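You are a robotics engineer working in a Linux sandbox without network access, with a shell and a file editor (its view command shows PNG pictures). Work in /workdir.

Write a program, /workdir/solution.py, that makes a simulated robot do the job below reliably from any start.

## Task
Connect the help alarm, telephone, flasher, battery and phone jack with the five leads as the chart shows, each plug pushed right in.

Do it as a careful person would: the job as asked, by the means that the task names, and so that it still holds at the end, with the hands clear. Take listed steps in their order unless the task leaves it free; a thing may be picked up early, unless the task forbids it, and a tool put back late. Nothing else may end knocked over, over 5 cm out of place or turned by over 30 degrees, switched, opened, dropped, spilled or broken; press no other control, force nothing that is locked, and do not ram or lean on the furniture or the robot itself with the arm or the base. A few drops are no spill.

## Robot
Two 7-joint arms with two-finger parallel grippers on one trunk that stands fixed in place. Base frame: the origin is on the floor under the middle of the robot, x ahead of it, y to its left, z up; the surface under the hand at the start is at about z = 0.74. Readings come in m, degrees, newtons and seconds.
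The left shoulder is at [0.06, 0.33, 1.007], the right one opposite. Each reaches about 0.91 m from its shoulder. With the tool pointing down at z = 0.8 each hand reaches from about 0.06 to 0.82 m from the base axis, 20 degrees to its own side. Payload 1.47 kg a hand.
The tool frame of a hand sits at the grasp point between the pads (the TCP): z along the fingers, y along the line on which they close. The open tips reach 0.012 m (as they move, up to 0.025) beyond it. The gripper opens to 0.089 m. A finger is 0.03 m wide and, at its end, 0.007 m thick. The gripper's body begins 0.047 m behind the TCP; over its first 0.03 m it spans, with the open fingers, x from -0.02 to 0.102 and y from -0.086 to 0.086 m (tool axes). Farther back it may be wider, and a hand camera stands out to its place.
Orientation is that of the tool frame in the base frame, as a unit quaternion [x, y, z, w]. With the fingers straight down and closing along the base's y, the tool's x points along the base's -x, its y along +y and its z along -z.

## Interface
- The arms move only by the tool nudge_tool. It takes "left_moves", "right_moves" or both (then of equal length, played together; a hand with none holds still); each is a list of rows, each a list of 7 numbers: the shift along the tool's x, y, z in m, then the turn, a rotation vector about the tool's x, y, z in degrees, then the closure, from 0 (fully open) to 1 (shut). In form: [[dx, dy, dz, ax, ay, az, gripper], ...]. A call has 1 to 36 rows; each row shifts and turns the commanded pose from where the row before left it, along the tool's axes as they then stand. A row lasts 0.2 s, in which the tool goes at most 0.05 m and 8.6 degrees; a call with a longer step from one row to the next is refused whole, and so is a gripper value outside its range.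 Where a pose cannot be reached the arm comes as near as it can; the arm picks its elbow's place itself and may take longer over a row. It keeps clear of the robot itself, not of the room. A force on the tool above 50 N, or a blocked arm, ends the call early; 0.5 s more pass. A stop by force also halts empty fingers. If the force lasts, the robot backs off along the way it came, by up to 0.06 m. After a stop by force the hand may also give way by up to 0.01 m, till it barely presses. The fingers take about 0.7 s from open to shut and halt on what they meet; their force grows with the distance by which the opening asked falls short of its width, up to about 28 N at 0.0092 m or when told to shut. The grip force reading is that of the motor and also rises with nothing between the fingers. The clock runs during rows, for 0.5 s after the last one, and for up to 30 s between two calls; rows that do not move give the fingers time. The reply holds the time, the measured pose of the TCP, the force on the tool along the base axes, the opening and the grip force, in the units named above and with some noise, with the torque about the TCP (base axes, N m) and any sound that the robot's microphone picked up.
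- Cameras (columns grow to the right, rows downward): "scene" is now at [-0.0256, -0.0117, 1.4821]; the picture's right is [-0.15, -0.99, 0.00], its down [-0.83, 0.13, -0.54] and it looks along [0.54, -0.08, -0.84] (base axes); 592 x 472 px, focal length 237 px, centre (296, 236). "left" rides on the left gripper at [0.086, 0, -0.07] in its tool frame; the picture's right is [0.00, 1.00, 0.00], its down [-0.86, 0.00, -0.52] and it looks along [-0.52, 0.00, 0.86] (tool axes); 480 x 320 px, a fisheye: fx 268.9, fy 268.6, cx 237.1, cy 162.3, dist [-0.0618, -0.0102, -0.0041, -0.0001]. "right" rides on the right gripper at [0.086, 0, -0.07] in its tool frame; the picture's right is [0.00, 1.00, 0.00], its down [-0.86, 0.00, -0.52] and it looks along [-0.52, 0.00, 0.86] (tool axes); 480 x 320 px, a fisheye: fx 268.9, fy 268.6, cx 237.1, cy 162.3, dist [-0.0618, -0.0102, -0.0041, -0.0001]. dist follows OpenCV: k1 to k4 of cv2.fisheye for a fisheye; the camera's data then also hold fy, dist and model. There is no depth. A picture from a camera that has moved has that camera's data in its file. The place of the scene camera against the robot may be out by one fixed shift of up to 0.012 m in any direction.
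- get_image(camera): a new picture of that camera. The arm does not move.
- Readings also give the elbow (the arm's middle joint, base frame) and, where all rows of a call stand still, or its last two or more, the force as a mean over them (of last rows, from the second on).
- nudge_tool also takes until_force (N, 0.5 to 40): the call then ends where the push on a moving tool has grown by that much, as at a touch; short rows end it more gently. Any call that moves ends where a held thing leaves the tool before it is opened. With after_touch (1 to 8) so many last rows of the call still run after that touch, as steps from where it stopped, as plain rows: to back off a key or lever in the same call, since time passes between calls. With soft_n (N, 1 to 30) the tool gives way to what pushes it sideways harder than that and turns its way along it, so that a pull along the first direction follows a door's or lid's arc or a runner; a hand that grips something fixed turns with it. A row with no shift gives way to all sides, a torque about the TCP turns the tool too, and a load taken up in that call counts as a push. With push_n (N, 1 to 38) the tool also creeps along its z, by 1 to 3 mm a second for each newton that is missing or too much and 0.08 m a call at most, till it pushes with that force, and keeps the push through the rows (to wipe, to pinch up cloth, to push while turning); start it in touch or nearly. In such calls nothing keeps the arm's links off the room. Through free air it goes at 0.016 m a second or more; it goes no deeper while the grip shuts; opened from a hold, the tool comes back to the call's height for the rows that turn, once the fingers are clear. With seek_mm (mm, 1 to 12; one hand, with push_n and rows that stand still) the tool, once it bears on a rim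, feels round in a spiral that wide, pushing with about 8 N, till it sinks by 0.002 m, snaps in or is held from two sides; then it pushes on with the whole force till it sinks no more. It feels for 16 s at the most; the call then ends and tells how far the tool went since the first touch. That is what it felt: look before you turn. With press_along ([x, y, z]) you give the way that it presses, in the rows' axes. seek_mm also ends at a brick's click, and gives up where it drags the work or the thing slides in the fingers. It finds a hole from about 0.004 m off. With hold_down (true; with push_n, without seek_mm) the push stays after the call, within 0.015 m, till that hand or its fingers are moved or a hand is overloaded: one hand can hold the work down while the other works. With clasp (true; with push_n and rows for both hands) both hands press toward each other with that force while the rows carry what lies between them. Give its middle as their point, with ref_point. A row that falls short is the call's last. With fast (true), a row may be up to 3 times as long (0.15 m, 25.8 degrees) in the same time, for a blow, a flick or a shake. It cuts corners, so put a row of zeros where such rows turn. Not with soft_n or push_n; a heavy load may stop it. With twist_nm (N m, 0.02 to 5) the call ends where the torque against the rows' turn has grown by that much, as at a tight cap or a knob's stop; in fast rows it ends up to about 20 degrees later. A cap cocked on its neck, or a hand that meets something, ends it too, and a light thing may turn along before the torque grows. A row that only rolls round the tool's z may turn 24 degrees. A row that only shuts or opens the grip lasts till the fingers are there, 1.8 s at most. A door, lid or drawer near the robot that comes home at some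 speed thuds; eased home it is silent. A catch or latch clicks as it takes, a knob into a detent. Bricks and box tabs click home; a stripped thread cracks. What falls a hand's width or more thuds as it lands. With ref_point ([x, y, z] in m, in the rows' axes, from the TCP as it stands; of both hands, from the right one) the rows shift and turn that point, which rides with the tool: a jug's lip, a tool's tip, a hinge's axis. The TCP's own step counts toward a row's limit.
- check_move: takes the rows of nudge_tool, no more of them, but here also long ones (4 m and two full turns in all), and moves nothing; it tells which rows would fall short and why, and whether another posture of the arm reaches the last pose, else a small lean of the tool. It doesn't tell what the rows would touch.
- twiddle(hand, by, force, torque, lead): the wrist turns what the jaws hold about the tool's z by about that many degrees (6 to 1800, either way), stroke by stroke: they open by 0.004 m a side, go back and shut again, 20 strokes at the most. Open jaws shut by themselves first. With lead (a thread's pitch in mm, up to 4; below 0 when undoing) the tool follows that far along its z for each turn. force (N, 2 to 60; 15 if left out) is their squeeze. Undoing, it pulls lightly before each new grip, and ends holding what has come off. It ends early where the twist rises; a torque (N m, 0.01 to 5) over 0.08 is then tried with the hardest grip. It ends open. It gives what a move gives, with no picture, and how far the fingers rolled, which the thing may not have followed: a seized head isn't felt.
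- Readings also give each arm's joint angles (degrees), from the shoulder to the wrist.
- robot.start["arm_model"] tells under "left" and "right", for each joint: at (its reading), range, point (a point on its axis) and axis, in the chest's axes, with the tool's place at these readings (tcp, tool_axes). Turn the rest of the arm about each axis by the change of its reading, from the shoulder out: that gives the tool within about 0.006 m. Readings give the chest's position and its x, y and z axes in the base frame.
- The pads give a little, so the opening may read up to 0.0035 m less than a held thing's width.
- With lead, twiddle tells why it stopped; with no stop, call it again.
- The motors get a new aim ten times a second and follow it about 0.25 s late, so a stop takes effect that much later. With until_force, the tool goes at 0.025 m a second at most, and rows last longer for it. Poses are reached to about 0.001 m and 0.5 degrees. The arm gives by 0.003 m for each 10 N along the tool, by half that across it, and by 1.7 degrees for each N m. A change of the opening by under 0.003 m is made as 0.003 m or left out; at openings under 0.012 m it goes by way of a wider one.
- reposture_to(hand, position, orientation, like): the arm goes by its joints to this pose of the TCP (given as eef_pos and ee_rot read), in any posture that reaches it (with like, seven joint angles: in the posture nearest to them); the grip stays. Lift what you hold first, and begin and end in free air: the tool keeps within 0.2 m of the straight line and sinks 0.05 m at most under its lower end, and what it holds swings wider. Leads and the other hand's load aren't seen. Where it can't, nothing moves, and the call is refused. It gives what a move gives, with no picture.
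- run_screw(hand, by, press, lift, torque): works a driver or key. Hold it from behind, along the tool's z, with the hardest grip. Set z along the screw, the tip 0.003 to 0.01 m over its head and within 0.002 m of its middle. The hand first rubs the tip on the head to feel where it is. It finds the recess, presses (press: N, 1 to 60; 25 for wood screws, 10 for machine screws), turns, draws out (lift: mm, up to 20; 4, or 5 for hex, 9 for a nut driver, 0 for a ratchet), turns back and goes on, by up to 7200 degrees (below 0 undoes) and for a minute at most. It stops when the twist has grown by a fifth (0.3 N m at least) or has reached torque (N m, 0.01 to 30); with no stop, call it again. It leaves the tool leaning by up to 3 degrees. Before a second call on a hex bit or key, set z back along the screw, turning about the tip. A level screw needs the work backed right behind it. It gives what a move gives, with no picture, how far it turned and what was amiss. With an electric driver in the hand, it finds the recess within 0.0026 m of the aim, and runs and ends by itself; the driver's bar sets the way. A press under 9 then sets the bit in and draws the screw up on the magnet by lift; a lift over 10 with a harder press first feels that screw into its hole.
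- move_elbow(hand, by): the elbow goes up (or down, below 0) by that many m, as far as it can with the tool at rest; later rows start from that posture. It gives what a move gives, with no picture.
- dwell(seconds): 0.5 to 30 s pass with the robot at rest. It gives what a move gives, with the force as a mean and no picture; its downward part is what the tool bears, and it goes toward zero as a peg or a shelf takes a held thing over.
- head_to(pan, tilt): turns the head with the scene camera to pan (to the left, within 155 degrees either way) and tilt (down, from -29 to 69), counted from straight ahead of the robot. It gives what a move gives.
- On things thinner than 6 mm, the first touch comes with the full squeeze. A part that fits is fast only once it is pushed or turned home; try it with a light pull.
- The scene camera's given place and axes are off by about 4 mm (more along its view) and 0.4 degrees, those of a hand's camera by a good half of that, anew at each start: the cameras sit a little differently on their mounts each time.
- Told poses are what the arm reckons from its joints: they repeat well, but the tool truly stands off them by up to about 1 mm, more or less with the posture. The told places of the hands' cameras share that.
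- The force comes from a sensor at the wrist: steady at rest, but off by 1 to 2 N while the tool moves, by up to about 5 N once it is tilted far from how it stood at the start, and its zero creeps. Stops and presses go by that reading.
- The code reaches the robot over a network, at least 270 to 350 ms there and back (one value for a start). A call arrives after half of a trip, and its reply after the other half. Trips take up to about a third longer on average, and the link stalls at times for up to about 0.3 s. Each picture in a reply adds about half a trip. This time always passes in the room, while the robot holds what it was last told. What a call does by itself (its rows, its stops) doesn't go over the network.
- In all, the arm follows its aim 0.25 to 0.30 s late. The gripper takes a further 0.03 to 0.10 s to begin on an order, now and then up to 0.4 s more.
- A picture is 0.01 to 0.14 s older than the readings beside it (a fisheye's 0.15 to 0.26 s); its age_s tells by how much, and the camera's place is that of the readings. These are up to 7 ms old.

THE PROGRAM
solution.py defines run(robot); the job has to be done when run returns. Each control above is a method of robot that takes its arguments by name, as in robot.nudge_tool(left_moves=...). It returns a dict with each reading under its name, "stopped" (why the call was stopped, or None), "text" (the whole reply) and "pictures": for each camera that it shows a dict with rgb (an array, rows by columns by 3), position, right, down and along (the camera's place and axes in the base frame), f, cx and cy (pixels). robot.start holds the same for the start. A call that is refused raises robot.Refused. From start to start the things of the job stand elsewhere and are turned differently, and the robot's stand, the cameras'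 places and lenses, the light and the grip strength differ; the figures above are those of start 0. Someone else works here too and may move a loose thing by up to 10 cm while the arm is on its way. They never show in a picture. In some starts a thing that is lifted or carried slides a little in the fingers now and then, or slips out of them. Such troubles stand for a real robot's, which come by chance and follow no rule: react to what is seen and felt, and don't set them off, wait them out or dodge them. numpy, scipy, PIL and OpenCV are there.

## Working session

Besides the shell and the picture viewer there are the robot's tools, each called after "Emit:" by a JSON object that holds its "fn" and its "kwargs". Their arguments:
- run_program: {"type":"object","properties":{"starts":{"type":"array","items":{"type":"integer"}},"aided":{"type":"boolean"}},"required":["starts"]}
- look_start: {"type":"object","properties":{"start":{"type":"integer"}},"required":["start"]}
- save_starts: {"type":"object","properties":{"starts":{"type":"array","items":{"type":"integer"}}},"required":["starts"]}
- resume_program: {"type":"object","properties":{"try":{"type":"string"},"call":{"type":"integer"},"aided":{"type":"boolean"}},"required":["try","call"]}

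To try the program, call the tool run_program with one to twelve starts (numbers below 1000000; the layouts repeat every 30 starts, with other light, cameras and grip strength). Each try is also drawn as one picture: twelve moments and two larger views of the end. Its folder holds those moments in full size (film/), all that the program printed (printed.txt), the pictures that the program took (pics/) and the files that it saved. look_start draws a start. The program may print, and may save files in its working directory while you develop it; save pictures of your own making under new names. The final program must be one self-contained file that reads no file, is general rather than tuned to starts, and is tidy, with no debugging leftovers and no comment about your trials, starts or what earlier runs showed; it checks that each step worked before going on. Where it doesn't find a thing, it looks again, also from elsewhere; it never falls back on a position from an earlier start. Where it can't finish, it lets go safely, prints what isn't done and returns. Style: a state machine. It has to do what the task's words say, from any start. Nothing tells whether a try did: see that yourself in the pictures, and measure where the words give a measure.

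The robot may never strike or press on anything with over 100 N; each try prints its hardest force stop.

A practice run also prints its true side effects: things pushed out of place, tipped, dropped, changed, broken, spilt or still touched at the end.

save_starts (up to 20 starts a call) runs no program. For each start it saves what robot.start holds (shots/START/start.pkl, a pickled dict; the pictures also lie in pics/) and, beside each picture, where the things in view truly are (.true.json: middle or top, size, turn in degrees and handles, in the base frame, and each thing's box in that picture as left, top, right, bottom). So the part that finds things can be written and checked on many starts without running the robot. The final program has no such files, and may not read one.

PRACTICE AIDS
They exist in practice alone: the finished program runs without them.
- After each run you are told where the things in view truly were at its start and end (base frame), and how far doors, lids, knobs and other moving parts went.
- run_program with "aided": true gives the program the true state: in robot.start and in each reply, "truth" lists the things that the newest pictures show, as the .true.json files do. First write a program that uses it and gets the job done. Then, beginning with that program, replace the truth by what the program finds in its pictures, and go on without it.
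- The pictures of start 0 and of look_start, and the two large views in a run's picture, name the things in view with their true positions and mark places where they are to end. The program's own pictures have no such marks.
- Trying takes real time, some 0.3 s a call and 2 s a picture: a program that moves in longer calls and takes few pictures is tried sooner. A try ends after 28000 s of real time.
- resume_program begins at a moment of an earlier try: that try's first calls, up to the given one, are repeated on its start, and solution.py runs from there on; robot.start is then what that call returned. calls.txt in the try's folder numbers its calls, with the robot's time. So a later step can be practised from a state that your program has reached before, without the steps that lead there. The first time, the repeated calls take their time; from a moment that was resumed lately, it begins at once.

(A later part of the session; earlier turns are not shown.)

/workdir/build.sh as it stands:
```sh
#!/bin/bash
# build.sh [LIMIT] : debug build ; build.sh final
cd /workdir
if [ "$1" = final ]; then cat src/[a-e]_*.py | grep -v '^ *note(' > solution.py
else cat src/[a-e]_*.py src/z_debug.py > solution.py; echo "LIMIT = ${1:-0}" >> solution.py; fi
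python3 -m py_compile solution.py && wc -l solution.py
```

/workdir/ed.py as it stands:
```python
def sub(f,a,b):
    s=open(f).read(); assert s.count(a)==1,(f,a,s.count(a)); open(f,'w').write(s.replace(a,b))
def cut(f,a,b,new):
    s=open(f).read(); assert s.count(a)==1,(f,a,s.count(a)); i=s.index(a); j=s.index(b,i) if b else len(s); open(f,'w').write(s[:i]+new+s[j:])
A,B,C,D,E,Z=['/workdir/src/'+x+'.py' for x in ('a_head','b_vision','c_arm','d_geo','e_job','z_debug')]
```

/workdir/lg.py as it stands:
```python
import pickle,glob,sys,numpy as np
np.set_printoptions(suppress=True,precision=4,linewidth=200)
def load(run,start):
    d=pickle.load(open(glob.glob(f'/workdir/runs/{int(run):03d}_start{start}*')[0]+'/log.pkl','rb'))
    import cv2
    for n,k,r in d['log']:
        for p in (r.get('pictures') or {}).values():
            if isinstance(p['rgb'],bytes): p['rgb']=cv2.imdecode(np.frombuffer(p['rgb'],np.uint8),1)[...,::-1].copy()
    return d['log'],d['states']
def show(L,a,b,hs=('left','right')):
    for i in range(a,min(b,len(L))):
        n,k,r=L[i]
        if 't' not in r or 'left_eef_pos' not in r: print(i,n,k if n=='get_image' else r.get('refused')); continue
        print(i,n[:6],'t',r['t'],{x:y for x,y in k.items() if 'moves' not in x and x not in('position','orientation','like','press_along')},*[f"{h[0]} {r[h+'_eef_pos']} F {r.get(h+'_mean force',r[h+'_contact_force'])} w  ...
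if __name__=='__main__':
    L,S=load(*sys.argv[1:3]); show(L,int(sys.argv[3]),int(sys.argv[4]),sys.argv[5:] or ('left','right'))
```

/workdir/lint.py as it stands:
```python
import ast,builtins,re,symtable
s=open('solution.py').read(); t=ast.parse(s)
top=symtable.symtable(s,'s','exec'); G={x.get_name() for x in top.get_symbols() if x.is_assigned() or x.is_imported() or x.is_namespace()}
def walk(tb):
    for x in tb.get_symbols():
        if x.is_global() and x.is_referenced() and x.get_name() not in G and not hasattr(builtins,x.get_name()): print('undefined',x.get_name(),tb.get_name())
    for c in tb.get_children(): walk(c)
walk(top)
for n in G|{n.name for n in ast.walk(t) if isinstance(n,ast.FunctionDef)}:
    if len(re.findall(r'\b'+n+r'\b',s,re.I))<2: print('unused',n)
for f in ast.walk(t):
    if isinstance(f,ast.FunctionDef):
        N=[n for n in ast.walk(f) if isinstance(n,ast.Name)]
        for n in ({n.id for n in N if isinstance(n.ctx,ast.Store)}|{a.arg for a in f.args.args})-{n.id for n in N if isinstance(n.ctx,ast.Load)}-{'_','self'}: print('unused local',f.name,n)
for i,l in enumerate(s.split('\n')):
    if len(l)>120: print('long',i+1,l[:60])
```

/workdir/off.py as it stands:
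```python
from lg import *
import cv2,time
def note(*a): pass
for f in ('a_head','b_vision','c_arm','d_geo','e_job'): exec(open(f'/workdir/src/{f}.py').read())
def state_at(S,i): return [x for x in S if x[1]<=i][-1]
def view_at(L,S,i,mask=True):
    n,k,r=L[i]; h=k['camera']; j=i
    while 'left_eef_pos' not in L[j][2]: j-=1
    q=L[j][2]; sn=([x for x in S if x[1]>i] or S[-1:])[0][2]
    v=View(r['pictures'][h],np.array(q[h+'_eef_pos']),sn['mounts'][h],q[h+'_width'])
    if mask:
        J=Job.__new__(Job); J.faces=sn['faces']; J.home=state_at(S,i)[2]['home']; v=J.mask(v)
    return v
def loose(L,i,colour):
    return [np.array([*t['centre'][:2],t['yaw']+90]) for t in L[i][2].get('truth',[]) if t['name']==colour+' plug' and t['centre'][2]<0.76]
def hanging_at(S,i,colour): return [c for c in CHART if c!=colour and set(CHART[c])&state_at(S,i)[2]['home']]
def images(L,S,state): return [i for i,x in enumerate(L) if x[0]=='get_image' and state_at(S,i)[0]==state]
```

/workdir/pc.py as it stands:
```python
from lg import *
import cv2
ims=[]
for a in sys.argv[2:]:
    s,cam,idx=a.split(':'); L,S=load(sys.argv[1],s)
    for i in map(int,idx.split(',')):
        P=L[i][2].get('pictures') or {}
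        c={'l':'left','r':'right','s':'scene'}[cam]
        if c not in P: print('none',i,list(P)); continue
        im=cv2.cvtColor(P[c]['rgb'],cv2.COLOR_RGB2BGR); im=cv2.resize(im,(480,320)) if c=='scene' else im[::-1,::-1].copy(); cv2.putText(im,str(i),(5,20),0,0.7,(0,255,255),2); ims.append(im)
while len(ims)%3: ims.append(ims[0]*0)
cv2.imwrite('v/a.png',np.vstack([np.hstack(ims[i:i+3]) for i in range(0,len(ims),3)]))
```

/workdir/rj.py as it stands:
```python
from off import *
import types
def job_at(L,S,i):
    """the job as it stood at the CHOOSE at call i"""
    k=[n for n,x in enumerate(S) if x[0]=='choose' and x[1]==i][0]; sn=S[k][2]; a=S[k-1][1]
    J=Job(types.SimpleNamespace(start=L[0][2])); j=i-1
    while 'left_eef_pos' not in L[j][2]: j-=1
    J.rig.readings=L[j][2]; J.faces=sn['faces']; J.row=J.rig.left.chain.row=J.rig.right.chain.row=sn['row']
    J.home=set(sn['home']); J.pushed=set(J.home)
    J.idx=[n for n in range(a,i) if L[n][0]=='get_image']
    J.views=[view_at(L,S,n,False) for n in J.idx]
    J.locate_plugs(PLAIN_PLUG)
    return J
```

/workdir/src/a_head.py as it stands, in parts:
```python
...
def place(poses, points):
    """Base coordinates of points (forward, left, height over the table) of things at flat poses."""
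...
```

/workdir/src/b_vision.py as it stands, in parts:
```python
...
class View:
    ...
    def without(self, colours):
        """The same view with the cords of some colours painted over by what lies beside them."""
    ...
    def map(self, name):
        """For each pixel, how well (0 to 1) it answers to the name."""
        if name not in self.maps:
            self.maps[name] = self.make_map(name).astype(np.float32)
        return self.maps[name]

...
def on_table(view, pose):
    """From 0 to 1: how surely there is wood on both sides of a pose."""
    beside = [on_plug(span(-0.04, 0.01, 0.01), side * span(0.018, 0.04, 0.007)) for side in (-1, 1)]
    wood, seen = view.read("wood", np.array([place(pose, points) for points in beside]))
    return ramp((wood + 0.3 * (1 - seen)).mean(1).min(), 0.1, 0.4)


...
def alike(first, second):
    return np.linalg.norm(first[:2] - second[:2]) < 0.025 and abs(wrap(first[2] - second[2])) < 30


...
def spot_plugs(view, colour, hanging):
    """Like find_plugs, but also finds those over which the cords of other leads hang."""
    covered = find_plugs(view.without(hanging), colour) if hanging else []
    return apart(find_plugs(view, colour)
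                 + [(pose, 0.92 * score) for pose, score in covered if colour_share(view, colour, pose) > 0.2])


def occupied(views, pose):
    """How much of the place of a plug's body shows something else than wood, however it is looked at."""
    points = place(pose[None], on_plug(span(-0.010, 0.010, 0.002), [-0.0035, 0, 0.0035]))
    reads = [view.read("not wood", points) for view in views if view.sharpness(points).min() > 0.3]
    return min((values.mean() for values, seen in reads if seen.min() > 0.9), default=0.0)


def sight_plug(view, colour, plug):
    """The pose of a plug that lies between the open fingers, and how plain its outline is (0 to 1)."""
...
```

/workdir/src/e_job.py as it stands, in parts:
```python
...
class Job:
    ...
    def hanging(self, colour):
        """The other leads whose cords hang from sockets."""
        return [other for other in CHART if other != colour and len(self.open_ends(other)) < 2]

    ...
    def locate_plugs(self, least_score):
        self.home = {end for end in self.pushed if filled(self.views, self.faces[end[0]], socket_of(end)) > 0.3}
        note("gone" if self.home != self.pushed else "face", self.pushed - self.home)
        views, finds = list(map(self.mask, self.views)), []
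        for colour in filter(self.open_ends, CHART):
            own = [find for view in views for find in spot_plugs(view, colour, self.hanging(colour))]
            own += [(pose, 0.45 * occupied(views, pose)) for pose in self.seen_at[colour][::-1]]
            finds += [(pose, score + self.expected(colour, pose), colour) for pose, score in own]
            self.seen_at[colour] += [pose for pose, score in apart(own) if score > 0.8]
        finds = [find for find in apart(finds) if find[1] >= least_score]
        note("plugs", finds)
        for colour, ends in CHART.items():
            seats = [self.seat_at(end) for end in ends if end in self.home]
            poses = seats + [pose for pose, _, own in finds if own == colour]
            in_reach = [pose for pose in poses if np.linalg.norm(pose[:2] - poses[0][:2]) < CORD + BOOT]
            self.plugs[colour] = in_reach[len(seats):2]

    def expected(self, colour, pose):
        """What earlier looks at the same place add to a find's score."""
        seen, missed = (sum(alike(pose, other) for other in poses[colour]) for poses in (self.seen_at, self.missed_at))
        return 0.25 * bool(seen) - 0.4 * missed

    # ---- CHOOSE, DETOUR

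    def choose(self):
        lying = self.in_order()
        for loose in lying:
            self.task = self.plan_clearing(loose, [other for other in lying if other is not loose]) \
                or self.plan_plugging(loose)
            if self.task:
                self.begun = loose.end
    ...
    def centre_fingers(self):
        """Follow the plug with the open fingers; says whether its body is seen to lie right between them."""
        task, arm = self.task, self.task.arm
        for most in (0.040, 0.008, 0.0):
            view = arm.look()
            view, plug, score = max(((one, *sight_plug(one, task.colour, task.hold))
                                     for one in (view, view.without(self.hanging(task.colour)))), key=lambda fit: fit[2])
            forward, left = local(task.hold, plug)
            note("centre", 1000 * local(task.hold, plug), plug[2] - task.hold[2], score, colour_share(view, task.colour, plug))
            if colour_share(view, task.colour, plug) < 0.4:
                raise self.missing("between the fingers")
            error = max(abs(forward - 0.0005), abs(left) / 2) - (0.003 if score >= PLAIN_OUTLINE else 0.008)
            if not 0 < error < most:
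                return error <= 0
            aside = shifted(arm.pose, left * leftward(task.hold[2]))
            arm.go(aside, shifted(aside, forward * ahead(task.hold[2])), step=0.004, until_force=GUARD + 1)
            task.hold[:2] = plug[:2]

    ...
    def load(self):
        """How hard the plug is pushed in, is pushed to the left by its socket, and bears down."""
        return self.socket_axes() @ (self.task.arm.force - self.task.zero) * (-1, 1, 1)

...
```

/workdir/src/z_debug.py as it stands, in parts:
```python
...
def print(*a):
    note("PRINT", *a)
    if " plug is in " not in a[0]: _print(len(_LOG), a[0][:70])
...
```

```bash
cd /workdir && grep -E "^  402 plugs" runs/029_start141/notes.txt | cut -c1-400; python3 nt.py 29 141 402 412 | cut -c1-200 | head -8; grep -E "^  (9|3[0-9]|64|96) plugs" runs/029_start136/notes.txt | grep -oE "^  [0-9]+|\[\[[^]]*\] [0-9.]+ yellow" | tr '\n' ' '; python3 - <<'EOF'
from rj import *
L,S=load(29,141); J=job_at(L,S,402); print()
for v in map(J.mask,J.views): print([(p.round(3),round(s,2),round(on_table(v,p),2)) for p,s in spot_plugs(v,'black',J.hanging('black')) if s>0.1])
print(J.idx)
L,S=load(29,136); J=job_at(L,S,64); print(J.idx)
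for v in map(J.mask,J.views): print([(p.round(3),round(s,2),round(on_table(v,p),2)) for p,s in spot_plugs(v,'yellow',J.hanging('yellow')) if s>0.1])
EOF
python3 pc.py 29 141:r:397,400 136:r:59,62
```

```text
  402 plugs [[[ 0.6586  0.2204 -5.6   ] 1.22 grey] [[ 0.6681  0.3538 47.8   ] 1.19 blue] [[ 0.5262 -0.3203  6.    ] 0.72 black]]
  402 order [[black fla 0.91] [blue tel 2.02] [grey pho 2.32]]
HOVER call 402 t 931 real 2464 black [flasher POWER] right [ 0.5262 -0.3203  6.    ] None [7 0.0000 0.0010 0.0310] 0.37 0 [ -87.   51.  107.  122.  -52.   76. -147.]
  406 hover [0.0064 0.0036 7.2   ]
  406 landings [222 227 194 225 198 106 99 133 200 56 154 265 63]
LAND call 406 t 942 real 2480
  408 land [0 -0.0200 0.0010 0.0310] 0.0005
  410 centre [-0.9589 -2.4085] -5.00 0.92 0.98
  411 grip 0.0127 0.0004
  9 [[  0.5386  -0.3917 -32.3   ] 0.89 yellow [[  0.4816  -0.4743 -36.    ] 0.79 yellow   31 [[  0.5367  -0.391  -38.    ] 1.13 yellow [[ 0.5245 -0.3254  7.8   ] 0.93 yellow [[  0.4727  -0.3405 -38.5   ] 0.79 yellow   64 [[ 0.5162 -0.3851 -5.4   ] 1.00 yellow [[ 0.5351 -0.3261 76.8   ] 0.87 yellow   96 [[ 0.5403 -0.3269 71.5   ] 0.86 yellow [[ 0.5168 -0.3775 72.4   ] 0.71 yellow 
[]
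[(array([ 0.526, -0.321,  6.   ]), np.float64(0.59), np.float32(1.0))]
[]
[(array([ 0.531, -0.319,  4.3  ]), np.float64(0.52), np.float32(1.0))]
[397, 398, 400, 401]
[59, 60, 62, 63]
[]
[(array([ 0.535, -0.326, 75.   ]), np.float64(0.86), np.float32(1.0)), (array([  0.405,  -0.441, -71.5  ]), np.float64(0.58), np.float32(1.0)), (array([ 0.518, -0.384, 55.7  ]), np.float64(0.57), np.float32(1.0))]
[]
[(array([ 0.535, -0.324, 70.3  ]), np.float64(0.83), np.float32(1.0)), (array([ 0.513, -0.386, 72.4  ]), np.float64(0.71), np.float32(1.0)), (array([ 0.569, -0.397, -7.7  ]), np.float64(0.4), np.float32(1.0))]
none 397 ['left']
none 400 ['left']
none 59 ['left']
none 62 ['left']Traceback (most recent call last):
  File "/workdir/pc.py", line 12, in <module>
    cv2.imwrite('v/a.png',np.vstack([np.hstack(ims[i:i+3]) for i in range(0,len(ims),3)]))
                          ~~~~~~~~~^^^^^^^^^^^^^^^^^^^^^^^^^^^^^^^^^^^^^^^^^^^^^^^^^^^^^^
    return _nx.concatenate(arrs, 0, dtype=dtype, casting=casting)
           ~~~~~~~~~~~~~~~^^^^^^^^^^^^^^^^^^^^^^^^^^^^^^^^^^^^^^^
ValueError: need at least one array to concatenate
```

```bash
cd /workdir && python3 pc.py 29 141:r:398,401,405 136:r:60,63 150:r:400
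```

```text
(no output)
```

View /workdir/v/a.png

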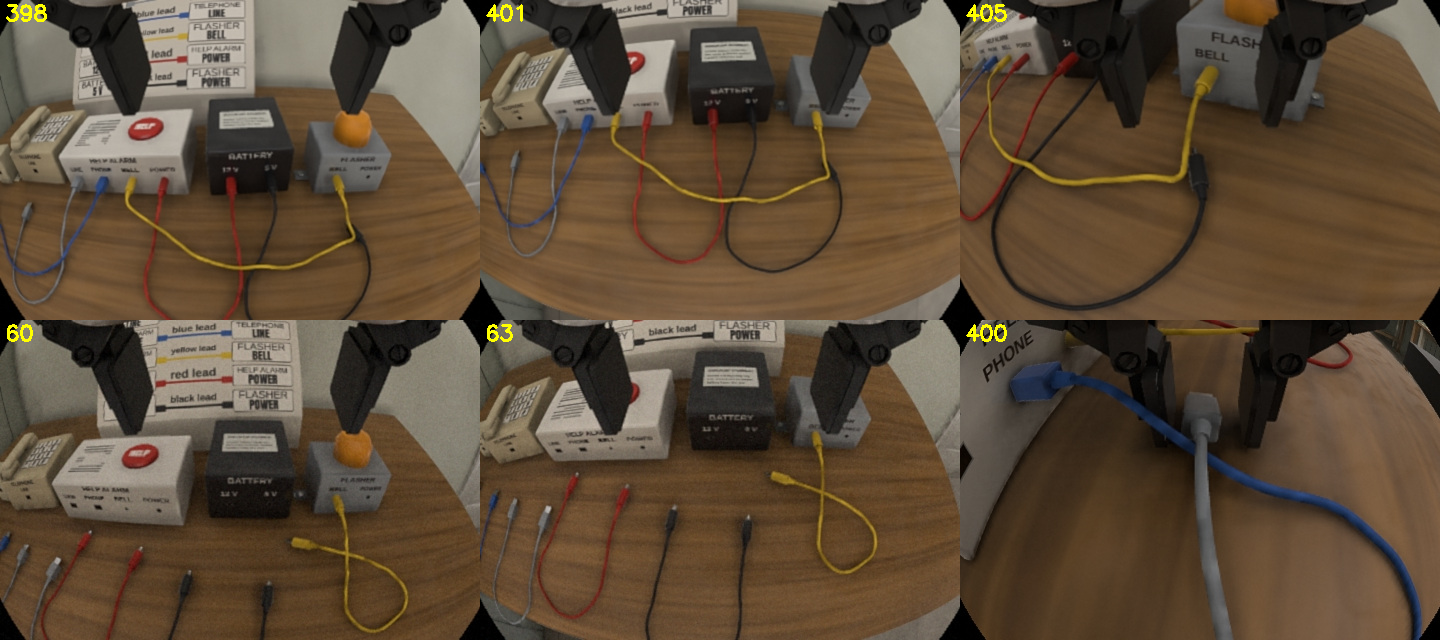

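```bash
cd /workdir && cat > p39.py <<'EOF'
from ed import *
sub(E,"(pose, 0.45 * occupied(views, pose))","(pose, 0.65 * occupied(views, pose) ** 2)")
sub(E,"(pose, score + self.expected(colour, pose), colour)","(pose, self.belief(colour, pose, score), colour)")
cut(E,"    def expected(self, colour, pose):","    # ---- CHOOSE",'''    def belief(self, colour, pose, score):
        """A find's score in the light of earlier looks at the same place."""
        seen, missed = (sum(alike(pose, other) for other in poses[colour]) for poses in (self.seen_at, self.missed_at))
        return score + 0.6 * score * (1 - score) * bool(seen) - 0.2 * missed

''')
sub(E,'''            view, plug, score = max(((one, *sight_plug(one, task.colour, task.hold))
                                     for one in (view, view.without(self.hanging(task.colour)))), key=lambda fit: fit[2])
''','''            views = view, view.without(self.hanging(task.colour))
            fits = [(*sight_plug(view, task.colour, task.hold), view) for view in views]
            plug, score, view = max(fits, key=lambda fit: fit[1])
''')
EOF
python3 p39.py; ./build.sh final; python3 lint.py; OMP_NUM_THREADS=1 python3 ev26.py 29:188 28:158 | cut -c1-70 | awk '{print $1,$2,$3,$5,$8,$9,$10}' | paste - - - ; cat mkres.py
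```

```text
1956 solution.py
29 188 194 4/8 [[0.478, -0.125, 65.5]]	29 188 254 4/8 [[0.478, -0.125, 65.5]]	29 188 305 4/8 [[0.478, -0.125, 65.5]]
29 188 355 4/8 [[0.478, -0.125, 65.5]]	29 188 413 4/8 [[0.478, -0.125, 65.5]]	29 188 442 4/8 [[0.478, -0.125, 65.5]]
29 188 512 4/16 [[0.476, -0.13, 71.8]]	29 188 545 4/8 [[0.478, -0.125, 65.5]]	29 188 577 4/8 [[0.475, -0.133, 73.6]]
29 188 610 4/8 [[0.478, -0.125, 65.5]]	29 188 658 4/16 [[0.478, -0.125, 65.5]]	29 188 687 4/12 [[0.478, -0.125, 65.5]]
29 188 717 4/8 [[0.478, -0.125, 65.5]]	29 188 757 4/12 [[0.478, -0.125, 65.5]]	29 188 790 4/8 [[0.478, -0.125, 65.5]]
29 188 822 4/8 [[0.478, -0.125, 65.5]]	29 188 869 4/16 [[0.478, -0.125, 65.5]]	29 188 897 4/8 [[0.478, -0.125, 65.5]]
29 188 929 4/8 [[0.478, -0.125, 65.5]]	29 188 977 4/16 [[0.478, -0.125, 65.5]]	29 188 998 4/8 [[0.478, -0.125, 65.5]]
29 188 1030 4/8 [[0.478, -0.125, 65.5]]	29 188 1060 4/8 [[0.478, -0.125, 65.5]]	29 188 1080 4/4 [[0.478, -0.125, 65.5]]
28 158 187 4/8 [[0.48, -0.124, 67.8]]	28 158 238 4/8 [[0.48, -0.124, 67.8]]	28 158 288 4/8 [[0.48, -0.124, 67.8]]
28 158 338 4/8 [[0.48, -0.124, 67.8]]	28 158 369 4/8 [[0.48, -0.124, 67.8]]	28 158 409 4/8 [[0.476, -0.13, 70.2]]
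28 158 431 4/8 [[0.476, -0.131, 66.6]]	28 158 453 4/8 [[0.48, -0.124, 67.8]]	28 158 482 4/8 [[0.48, -0.124, 67.8]]
28 158 504 4/8 [[0.48, -0.124, 67.8]]	28 158 538 4/8 [[0.48, -0.124, 67.8]]	28 158 590 4/8 [[0.48, -0.124, 67.8]]
28 158 604 4/4 [[0.48, -0.124, 67.8]]	28 158 618 4/4 [[0.48, -0.124, 67.8]]	28 158 632 4/4 [[0.48, -0.124, 67.8]]
28 158 646 4/4 [[0.48, -0.124, 67.8]]	28 158 660 4/4 [[0.48, -0.124, 67.8]]	28 158 686 4/4 [[0.48, -0.124, 67.8]]
28 158 708 4/8 [[0.48, -0.124, 67.8]]	28 158 722 4/4 [[0.48, -0.124, 67.8]]	28 158 744 4/8 [[0.48, -0.124, 67.8]]
28 158 758 4/4 [[0.48, -0.124, 67.8]]	28 158 772 4/4 [[0.48, -0.124, 67.8]]	28 158 794 4/8 [[0.48, -0.124, 67.8]]
28 158 802 4/4 [[0.48, -0.124, 67.8]]	28 158 816 4/4 [[0.48, -0.124, 67.8]]	28 158 830 4/4 [[0.48, -0.124, 67.8]]
"""mkres.py run start call code : solution.py that takes up the logged job at a call"""
import sys,pickle,subprocess,numpy as np
from lg import load
run,s,i,code=int(sys.argv[1]),int(sys.argv[2]),int(sys.argv[3]),sys.argv[4]
L,S=load(run,s); sn=[x for x in S if x[1]<=i+1][-1][2]
subprocess.run(['./build.sh',sys.argv[5] if len(sys.argv)>5 else '0'])
def plain(x):
    if isinstance(x,np.ndarray): return 'np.array(%r)'%x.tolist()
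    if isinstance(x,dict): return '{'+','.join('%r:%s'%(k,plain(v)) for k,v in x.items())+'}'
    return repr(x)
src=open('solution.py').read()
src=src.replace('job = Job(_Robot(robot)); job.run()','job = _resume(robot); job.run()').replace('        state = State.SURVEY\n        while','        state = self.first\n        while')
src+=f'''
def _resume(robot):
    r=_Robot(robot); r.start=dict(r.start,arm_model={plain(L[0][2]['arm_model'])}); r.start["chest position"]={L[0][2]['chest position']}
    J=Job(r); sn={plain(sn)}
    J.faces=sn['faces']; J.home=set(sn['home']); J.pushed=set(J.home); J.row=J.rig.left.chain.row=J.rig.right.chain.row=sn['row']
    for a in J.rig.arms: a.mount=sn['mounts'][a.name]; a.aim_fingers(a.opening if a.opening>0.017 else 0)
    t=sn['task']; _STATES.append(('resume',0,sn)); J.first=State.SURVEY
    if t: J.task=task=Task(t['colour'],t['end'],t['plug'],J.seat_at(t['end']),t['rest'],t['hold'],Grip(*t['grip']),getattr(J.rig,t['arm']),None,0,t['landing'] and Grip(*t['landing']))
    {code}
    return J
'''
open('solution.py','w').write(src)
```

```bash
cd /workdir && sed -i "s/None,0,t\['landing'\]/None,[],0,t['landing']/" mkres.py && grep -E "^SURVEY" runs/029_start188/notes.txt | sed -n 10,15p; sed -n '485,490p' runs/029_start188/calls.txt | cut -c1-100
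```

```text
SURVEY call 339 t 787 real 1935 
SURVEY call 397 t 902 real 2219 
SURVEY call 426 t 971 real 2345 
SURVEY call 480 t 1092 real 2680 
SURVEY call 529 t 1199 real 2858 
SURVEY call 561 t 1276 real 2971 
485 1101.9 s nudge_tool
486 1102.2 s get_image
487 1102.7 s get_image
488 1110.2 s reposture_to
489 1112.1 s reposture_to
490 1113.8 s nudge_tool
```

```bash
cd /workdir && python3 mkres.py 29 188 479 "J.task=None; J.seen_at['black'].append(np.array([0.478,-0.125,65.5]))" && tail -12 solution.py | cut -c1-200
```

```text
2039 solution.py
        _print("home", len(job.home), "calls", len(_LOG), "real %.0f" % (_tm.time() - _T0))
LIMIT = 0

def _resume(robot):
    r=_Robot(robot); r.start=dict(r.start,arm_model={'left':{'at':[47.98, -11.3, -19.41, 112.31, -3.84, 78.4, -150.36],'range':[[-175.0, 175.0], [-116.0, 118.0], [-175.0, 175.0], [-3.0, 181.0], [-175.
    J=Job(r); sn={'faces':{'help alarm':np.array([0.5912753575146708, 0.047250515251339685, 11.760000000000003]),'battery':np.array([0.6214075140605904, -0.15982629206467336, 9.559999999999997]),'flas
    J.faces=sn['faces']; J.home=set(sn['home']); J.pushed=set(J.home); J.row=J.rig.left.chain.row=J.rig.right.chain.row=sn['row']
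    for a in J.rig.arms: a.mount=sn['mounts'][a.name]; a.aim_fingers(a.opening if a.opening>0.017 else 0)
    t=sn['task']; _STATES.append(('resume',0,sn)); J.first=State.SURVEY
    if t: J.task=task=Task(t['colour'],t['end'],t['plug'],J.seat_at(t['end']),t['rest'],t['hold'],Grip(*t['grip']),getattr(J.rig,t['arm']),None,[],0,t['landing'] and Grip(*t['landing']))
    J.task=None; J.seen_at['black'].append(np.array([0.478,-0.125,65.5]))
    return J
```

Emit:
{"fn": "resume_program", "kwargs": {"try": "029_start188", "call": 479}}

```text
start 188: the program ran to its end; ended at 1433 s after 137 calls; force stops 0; side effects: none; picture: runs/030_start188/film.png
truly, at the start (base frame, m): grey lead middle [0.365, 0.136, 0.743]; grey plug middle [0.473, 0.212, 0.746], turned -77.0 degrees; grey plug middle [0.496, 0.115, 0.746], turned -77.0 degrees; blue lead middle [0.291, 0.328, 0.743]; blue plug middle [0.422, 0.344, 0.746], turned -105.0 degrees; blue plug middle [0.396, 0.247, 0.746], turned -105.0 degrees; yellow lead middle [0.44, -0.256, 0.743]; yellow plug middle [0.572, -0.243, 0.746], turned -106.0 degrees; yellow plug middle [0.544, -0.339, 0.746], turned -106.0 degrees; red lead middle [0.425, -0.022, 0.743]; red plug middle [0.532, 0.052, 0.746], turned -78.0 degrees; red plug middle [0.553, -0.045, 0.746], turned -78.0 degrees; black lead middle [0.372, -0.178, 0.744]; black plug middle [0.481, -0.105, 0.746], turned -79.0 degrees; black plug middle [0.5, -0.204, 0.747], turned -80.0 degrees; help alarm unit middle [0.658, 0.06, 0.785], turned -79.0 degrees
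truly, at the end (base frame, m): grey lead middle [0.438, 0.238, 0.757]; grey plug middle [0.513, 0.391, 0.776], turned -79.0 degrees; grey plug middle [0.568, 0.122, 0.776], turned -80.0 degrees; blue lead middle [0.454, 0.14, 0.756]; blue plug middle [0.559, 0.252, 0.776], turned -79.0 degrees; blue plug middle [0.578, 0.071, 0.776], turned -79.0 degrees; yellow lead middle [0.542, -0.152, 0.757]; yellow plug middle [0.589, 0.02, 0.776], turned -78.0 degrees; yellow plug middle [0.633, -0.29, 0.776], turned -80.0 degrees; red lead middle [0.491, -0.108, 0.751]; red plug middle [0.597, -0.031, 0.776], turned -79.0 degrees; red plug middle [0.603, -0.133, 0.776], turned -79.0 degrees; black lead middle [0.514, -0.27, 0.755]; black plug middle [0.613, -0.188, 0.776], turned -78.0 degrees; black plug middle [0.64, -0.346, 0.776], turned -81.0 degrees; backup power pack middle [0.7, -0.145, 0.784], turned -80.0 degrees
17 LAND: the right hand did not get where it was sent (stopped in row 14 
72 CARRY: the right hand did not get where it was sent (stopped in row 5 
home 10 calls 138 real 3223
```

```bash
cd /workdir; python3 sbk.py 30 188 | cut -c1-330; python3 nt.py 30 188 | grep -E "hover|HOVER|centre" | cut -c1-150
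```

```text
===== 188
9 black/bat r (0.478 -0.125 66)> [197 83 333 94 126 181 467 248 320 615 273 2 578] L54/0.3 *17 LAND: the right hand did not get w !clinging
29 black/bat r (0.482 -0.116 76)> [374 333 433 347 343 341 530 339 340 611 246 38 680] 33 black/bat l (0.480 -0.122 70)>(0.554 -0.199 -5) H[[72:1,00:37,20:30,88:0,60:41,48:259,25:305,36:467]] L-72/0.4 G3.2 LAY
56 black/bat r (0.471 -0.165 -33)> [482 469 418 409 313 255 345 250 345 251 241 175 265] 60 black/bat r (0.467 -0.164 -39)>(0.538 -0.101 10) H[[20:8,00:33,25:223]] L20/-0.4 G6.8 *72 CARRY: the right hand did not get 
HOVER call 9 t 1102 real 2345 black [battery 5 V] right [ 0.478 -0.125 65.5  ] None [13 0.0000 0.0010 0.0310] 0.68 0 [ 77. -15. -53. 129.  -5.  50. 14
  13 hover [ 0.0031  0.0034 -1.1   ]
HOVER call 29 t 1159 real 2492 black [battery 5 V] right [ 0.4823 -0.1162 76.4   ] None [2 0.0000 0.0010 0.0310] 0.67 0 [104.  -5. -77. 118.  -4.  62.
  33 hover [-0.0025 -0.0058 -6.9   ]
HOVER call 33 t 1173 real 2510 black [battery 5 V] left [ 0.4798 -0.1219 69.5   ] [ 0.554  -0.1989 -5.04  ] [0 -0.0250 0.0035 0.0180] 0.92 0 [ 44.  33
  39 hover [0.0003 0.0018 0.9   ]
HOVER call 56 t 1239 real 2681 black [battery 5 V] right [  0.4708  -0.1653 -32.6   ] None [7 0.0000 0.0010 0.0310] -0.25 0 [-78.  28. 112. 125. -35. 
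  60 hover [-0.0033  0.0016 -6.6   ]
HOVER call 60 t 1251 real 2697 black [battery 5 V] right [  0.4674  -0.1637 -39.2   ] [ 0.5376 -0.1008  9.5   ] [0 -0.0250 0.0035 0.0180] -0.26 0 [ -3
  65 hover [ 0.0064 -0.0067 -3.5   ]
  67 hover [ 0.0017 -0.0014 -3.5   ]
HOVER call 92 t 1326 real 2921 black [battery 5 V] right [ 0.5541 -0.191  93.8   ] None [7 0.0000 0.0010 0.0310] 0.26 0 [ 67.  13. -60. 108.  20.  66.
  96 hover [-0.0001  0.0076 13.    ]
  98 hover [-0.0003 -0.0034  3.5   ]
  103 centre [-9.3143 -1.6054] -1.50 0.78 0.80
  105 centre [-0.0895  0.2144] -6.50 0.80 0.77
```

View /workdir/runs/030_start188/film.png

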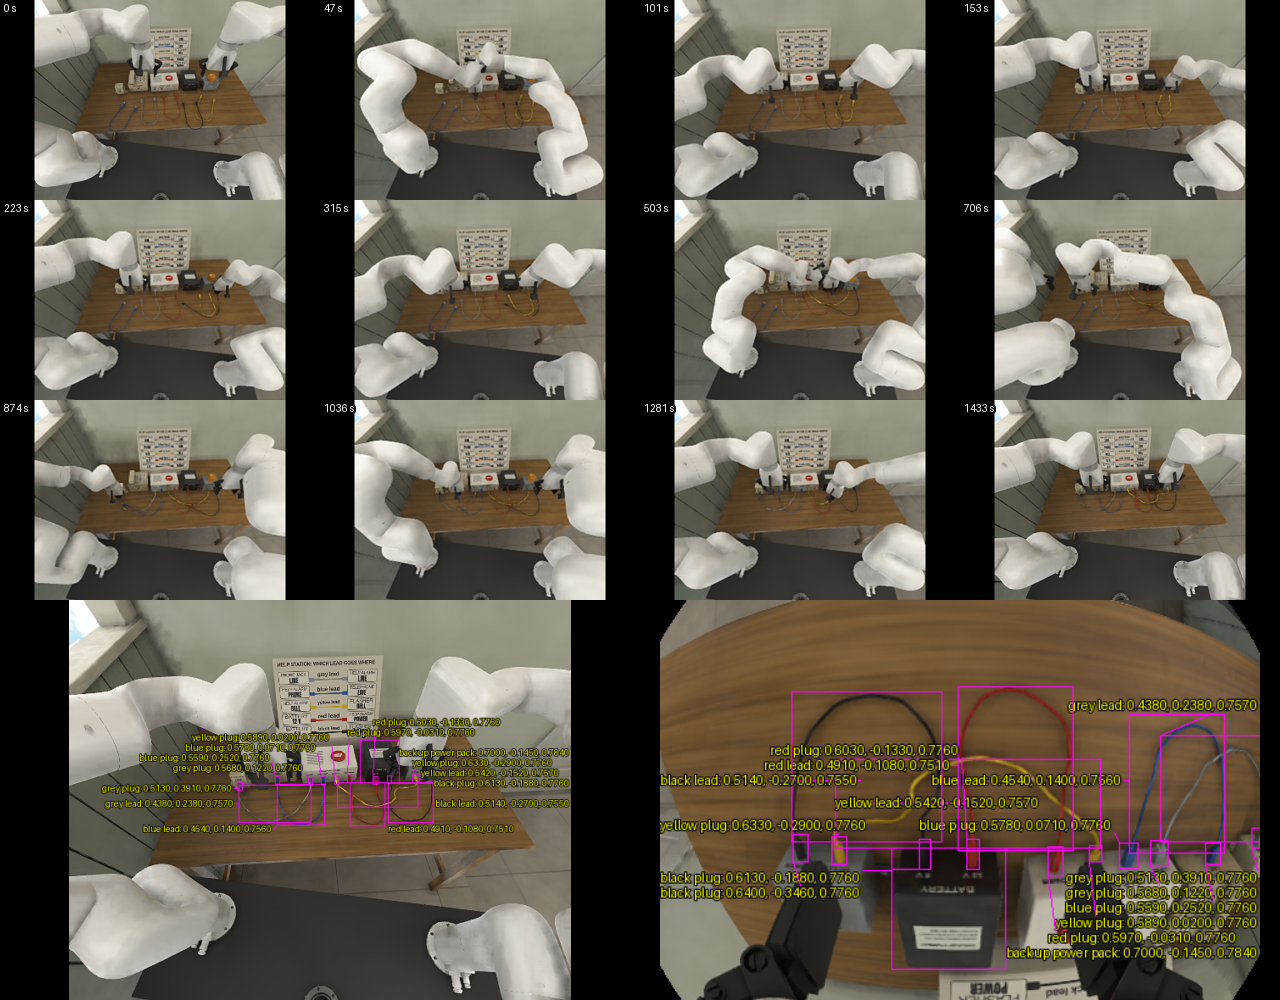

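```bash
cd /workdir && ./build.sh final && python3 lint.py; ./build.sh 0; cp -r src bak/src_031; du -sh runs; df -h . | tail -1
```

```text
1956 solution.py
2039 solution.py
2.6G	runs
/dev/vda        252G  4.4G   77G   6% /
```

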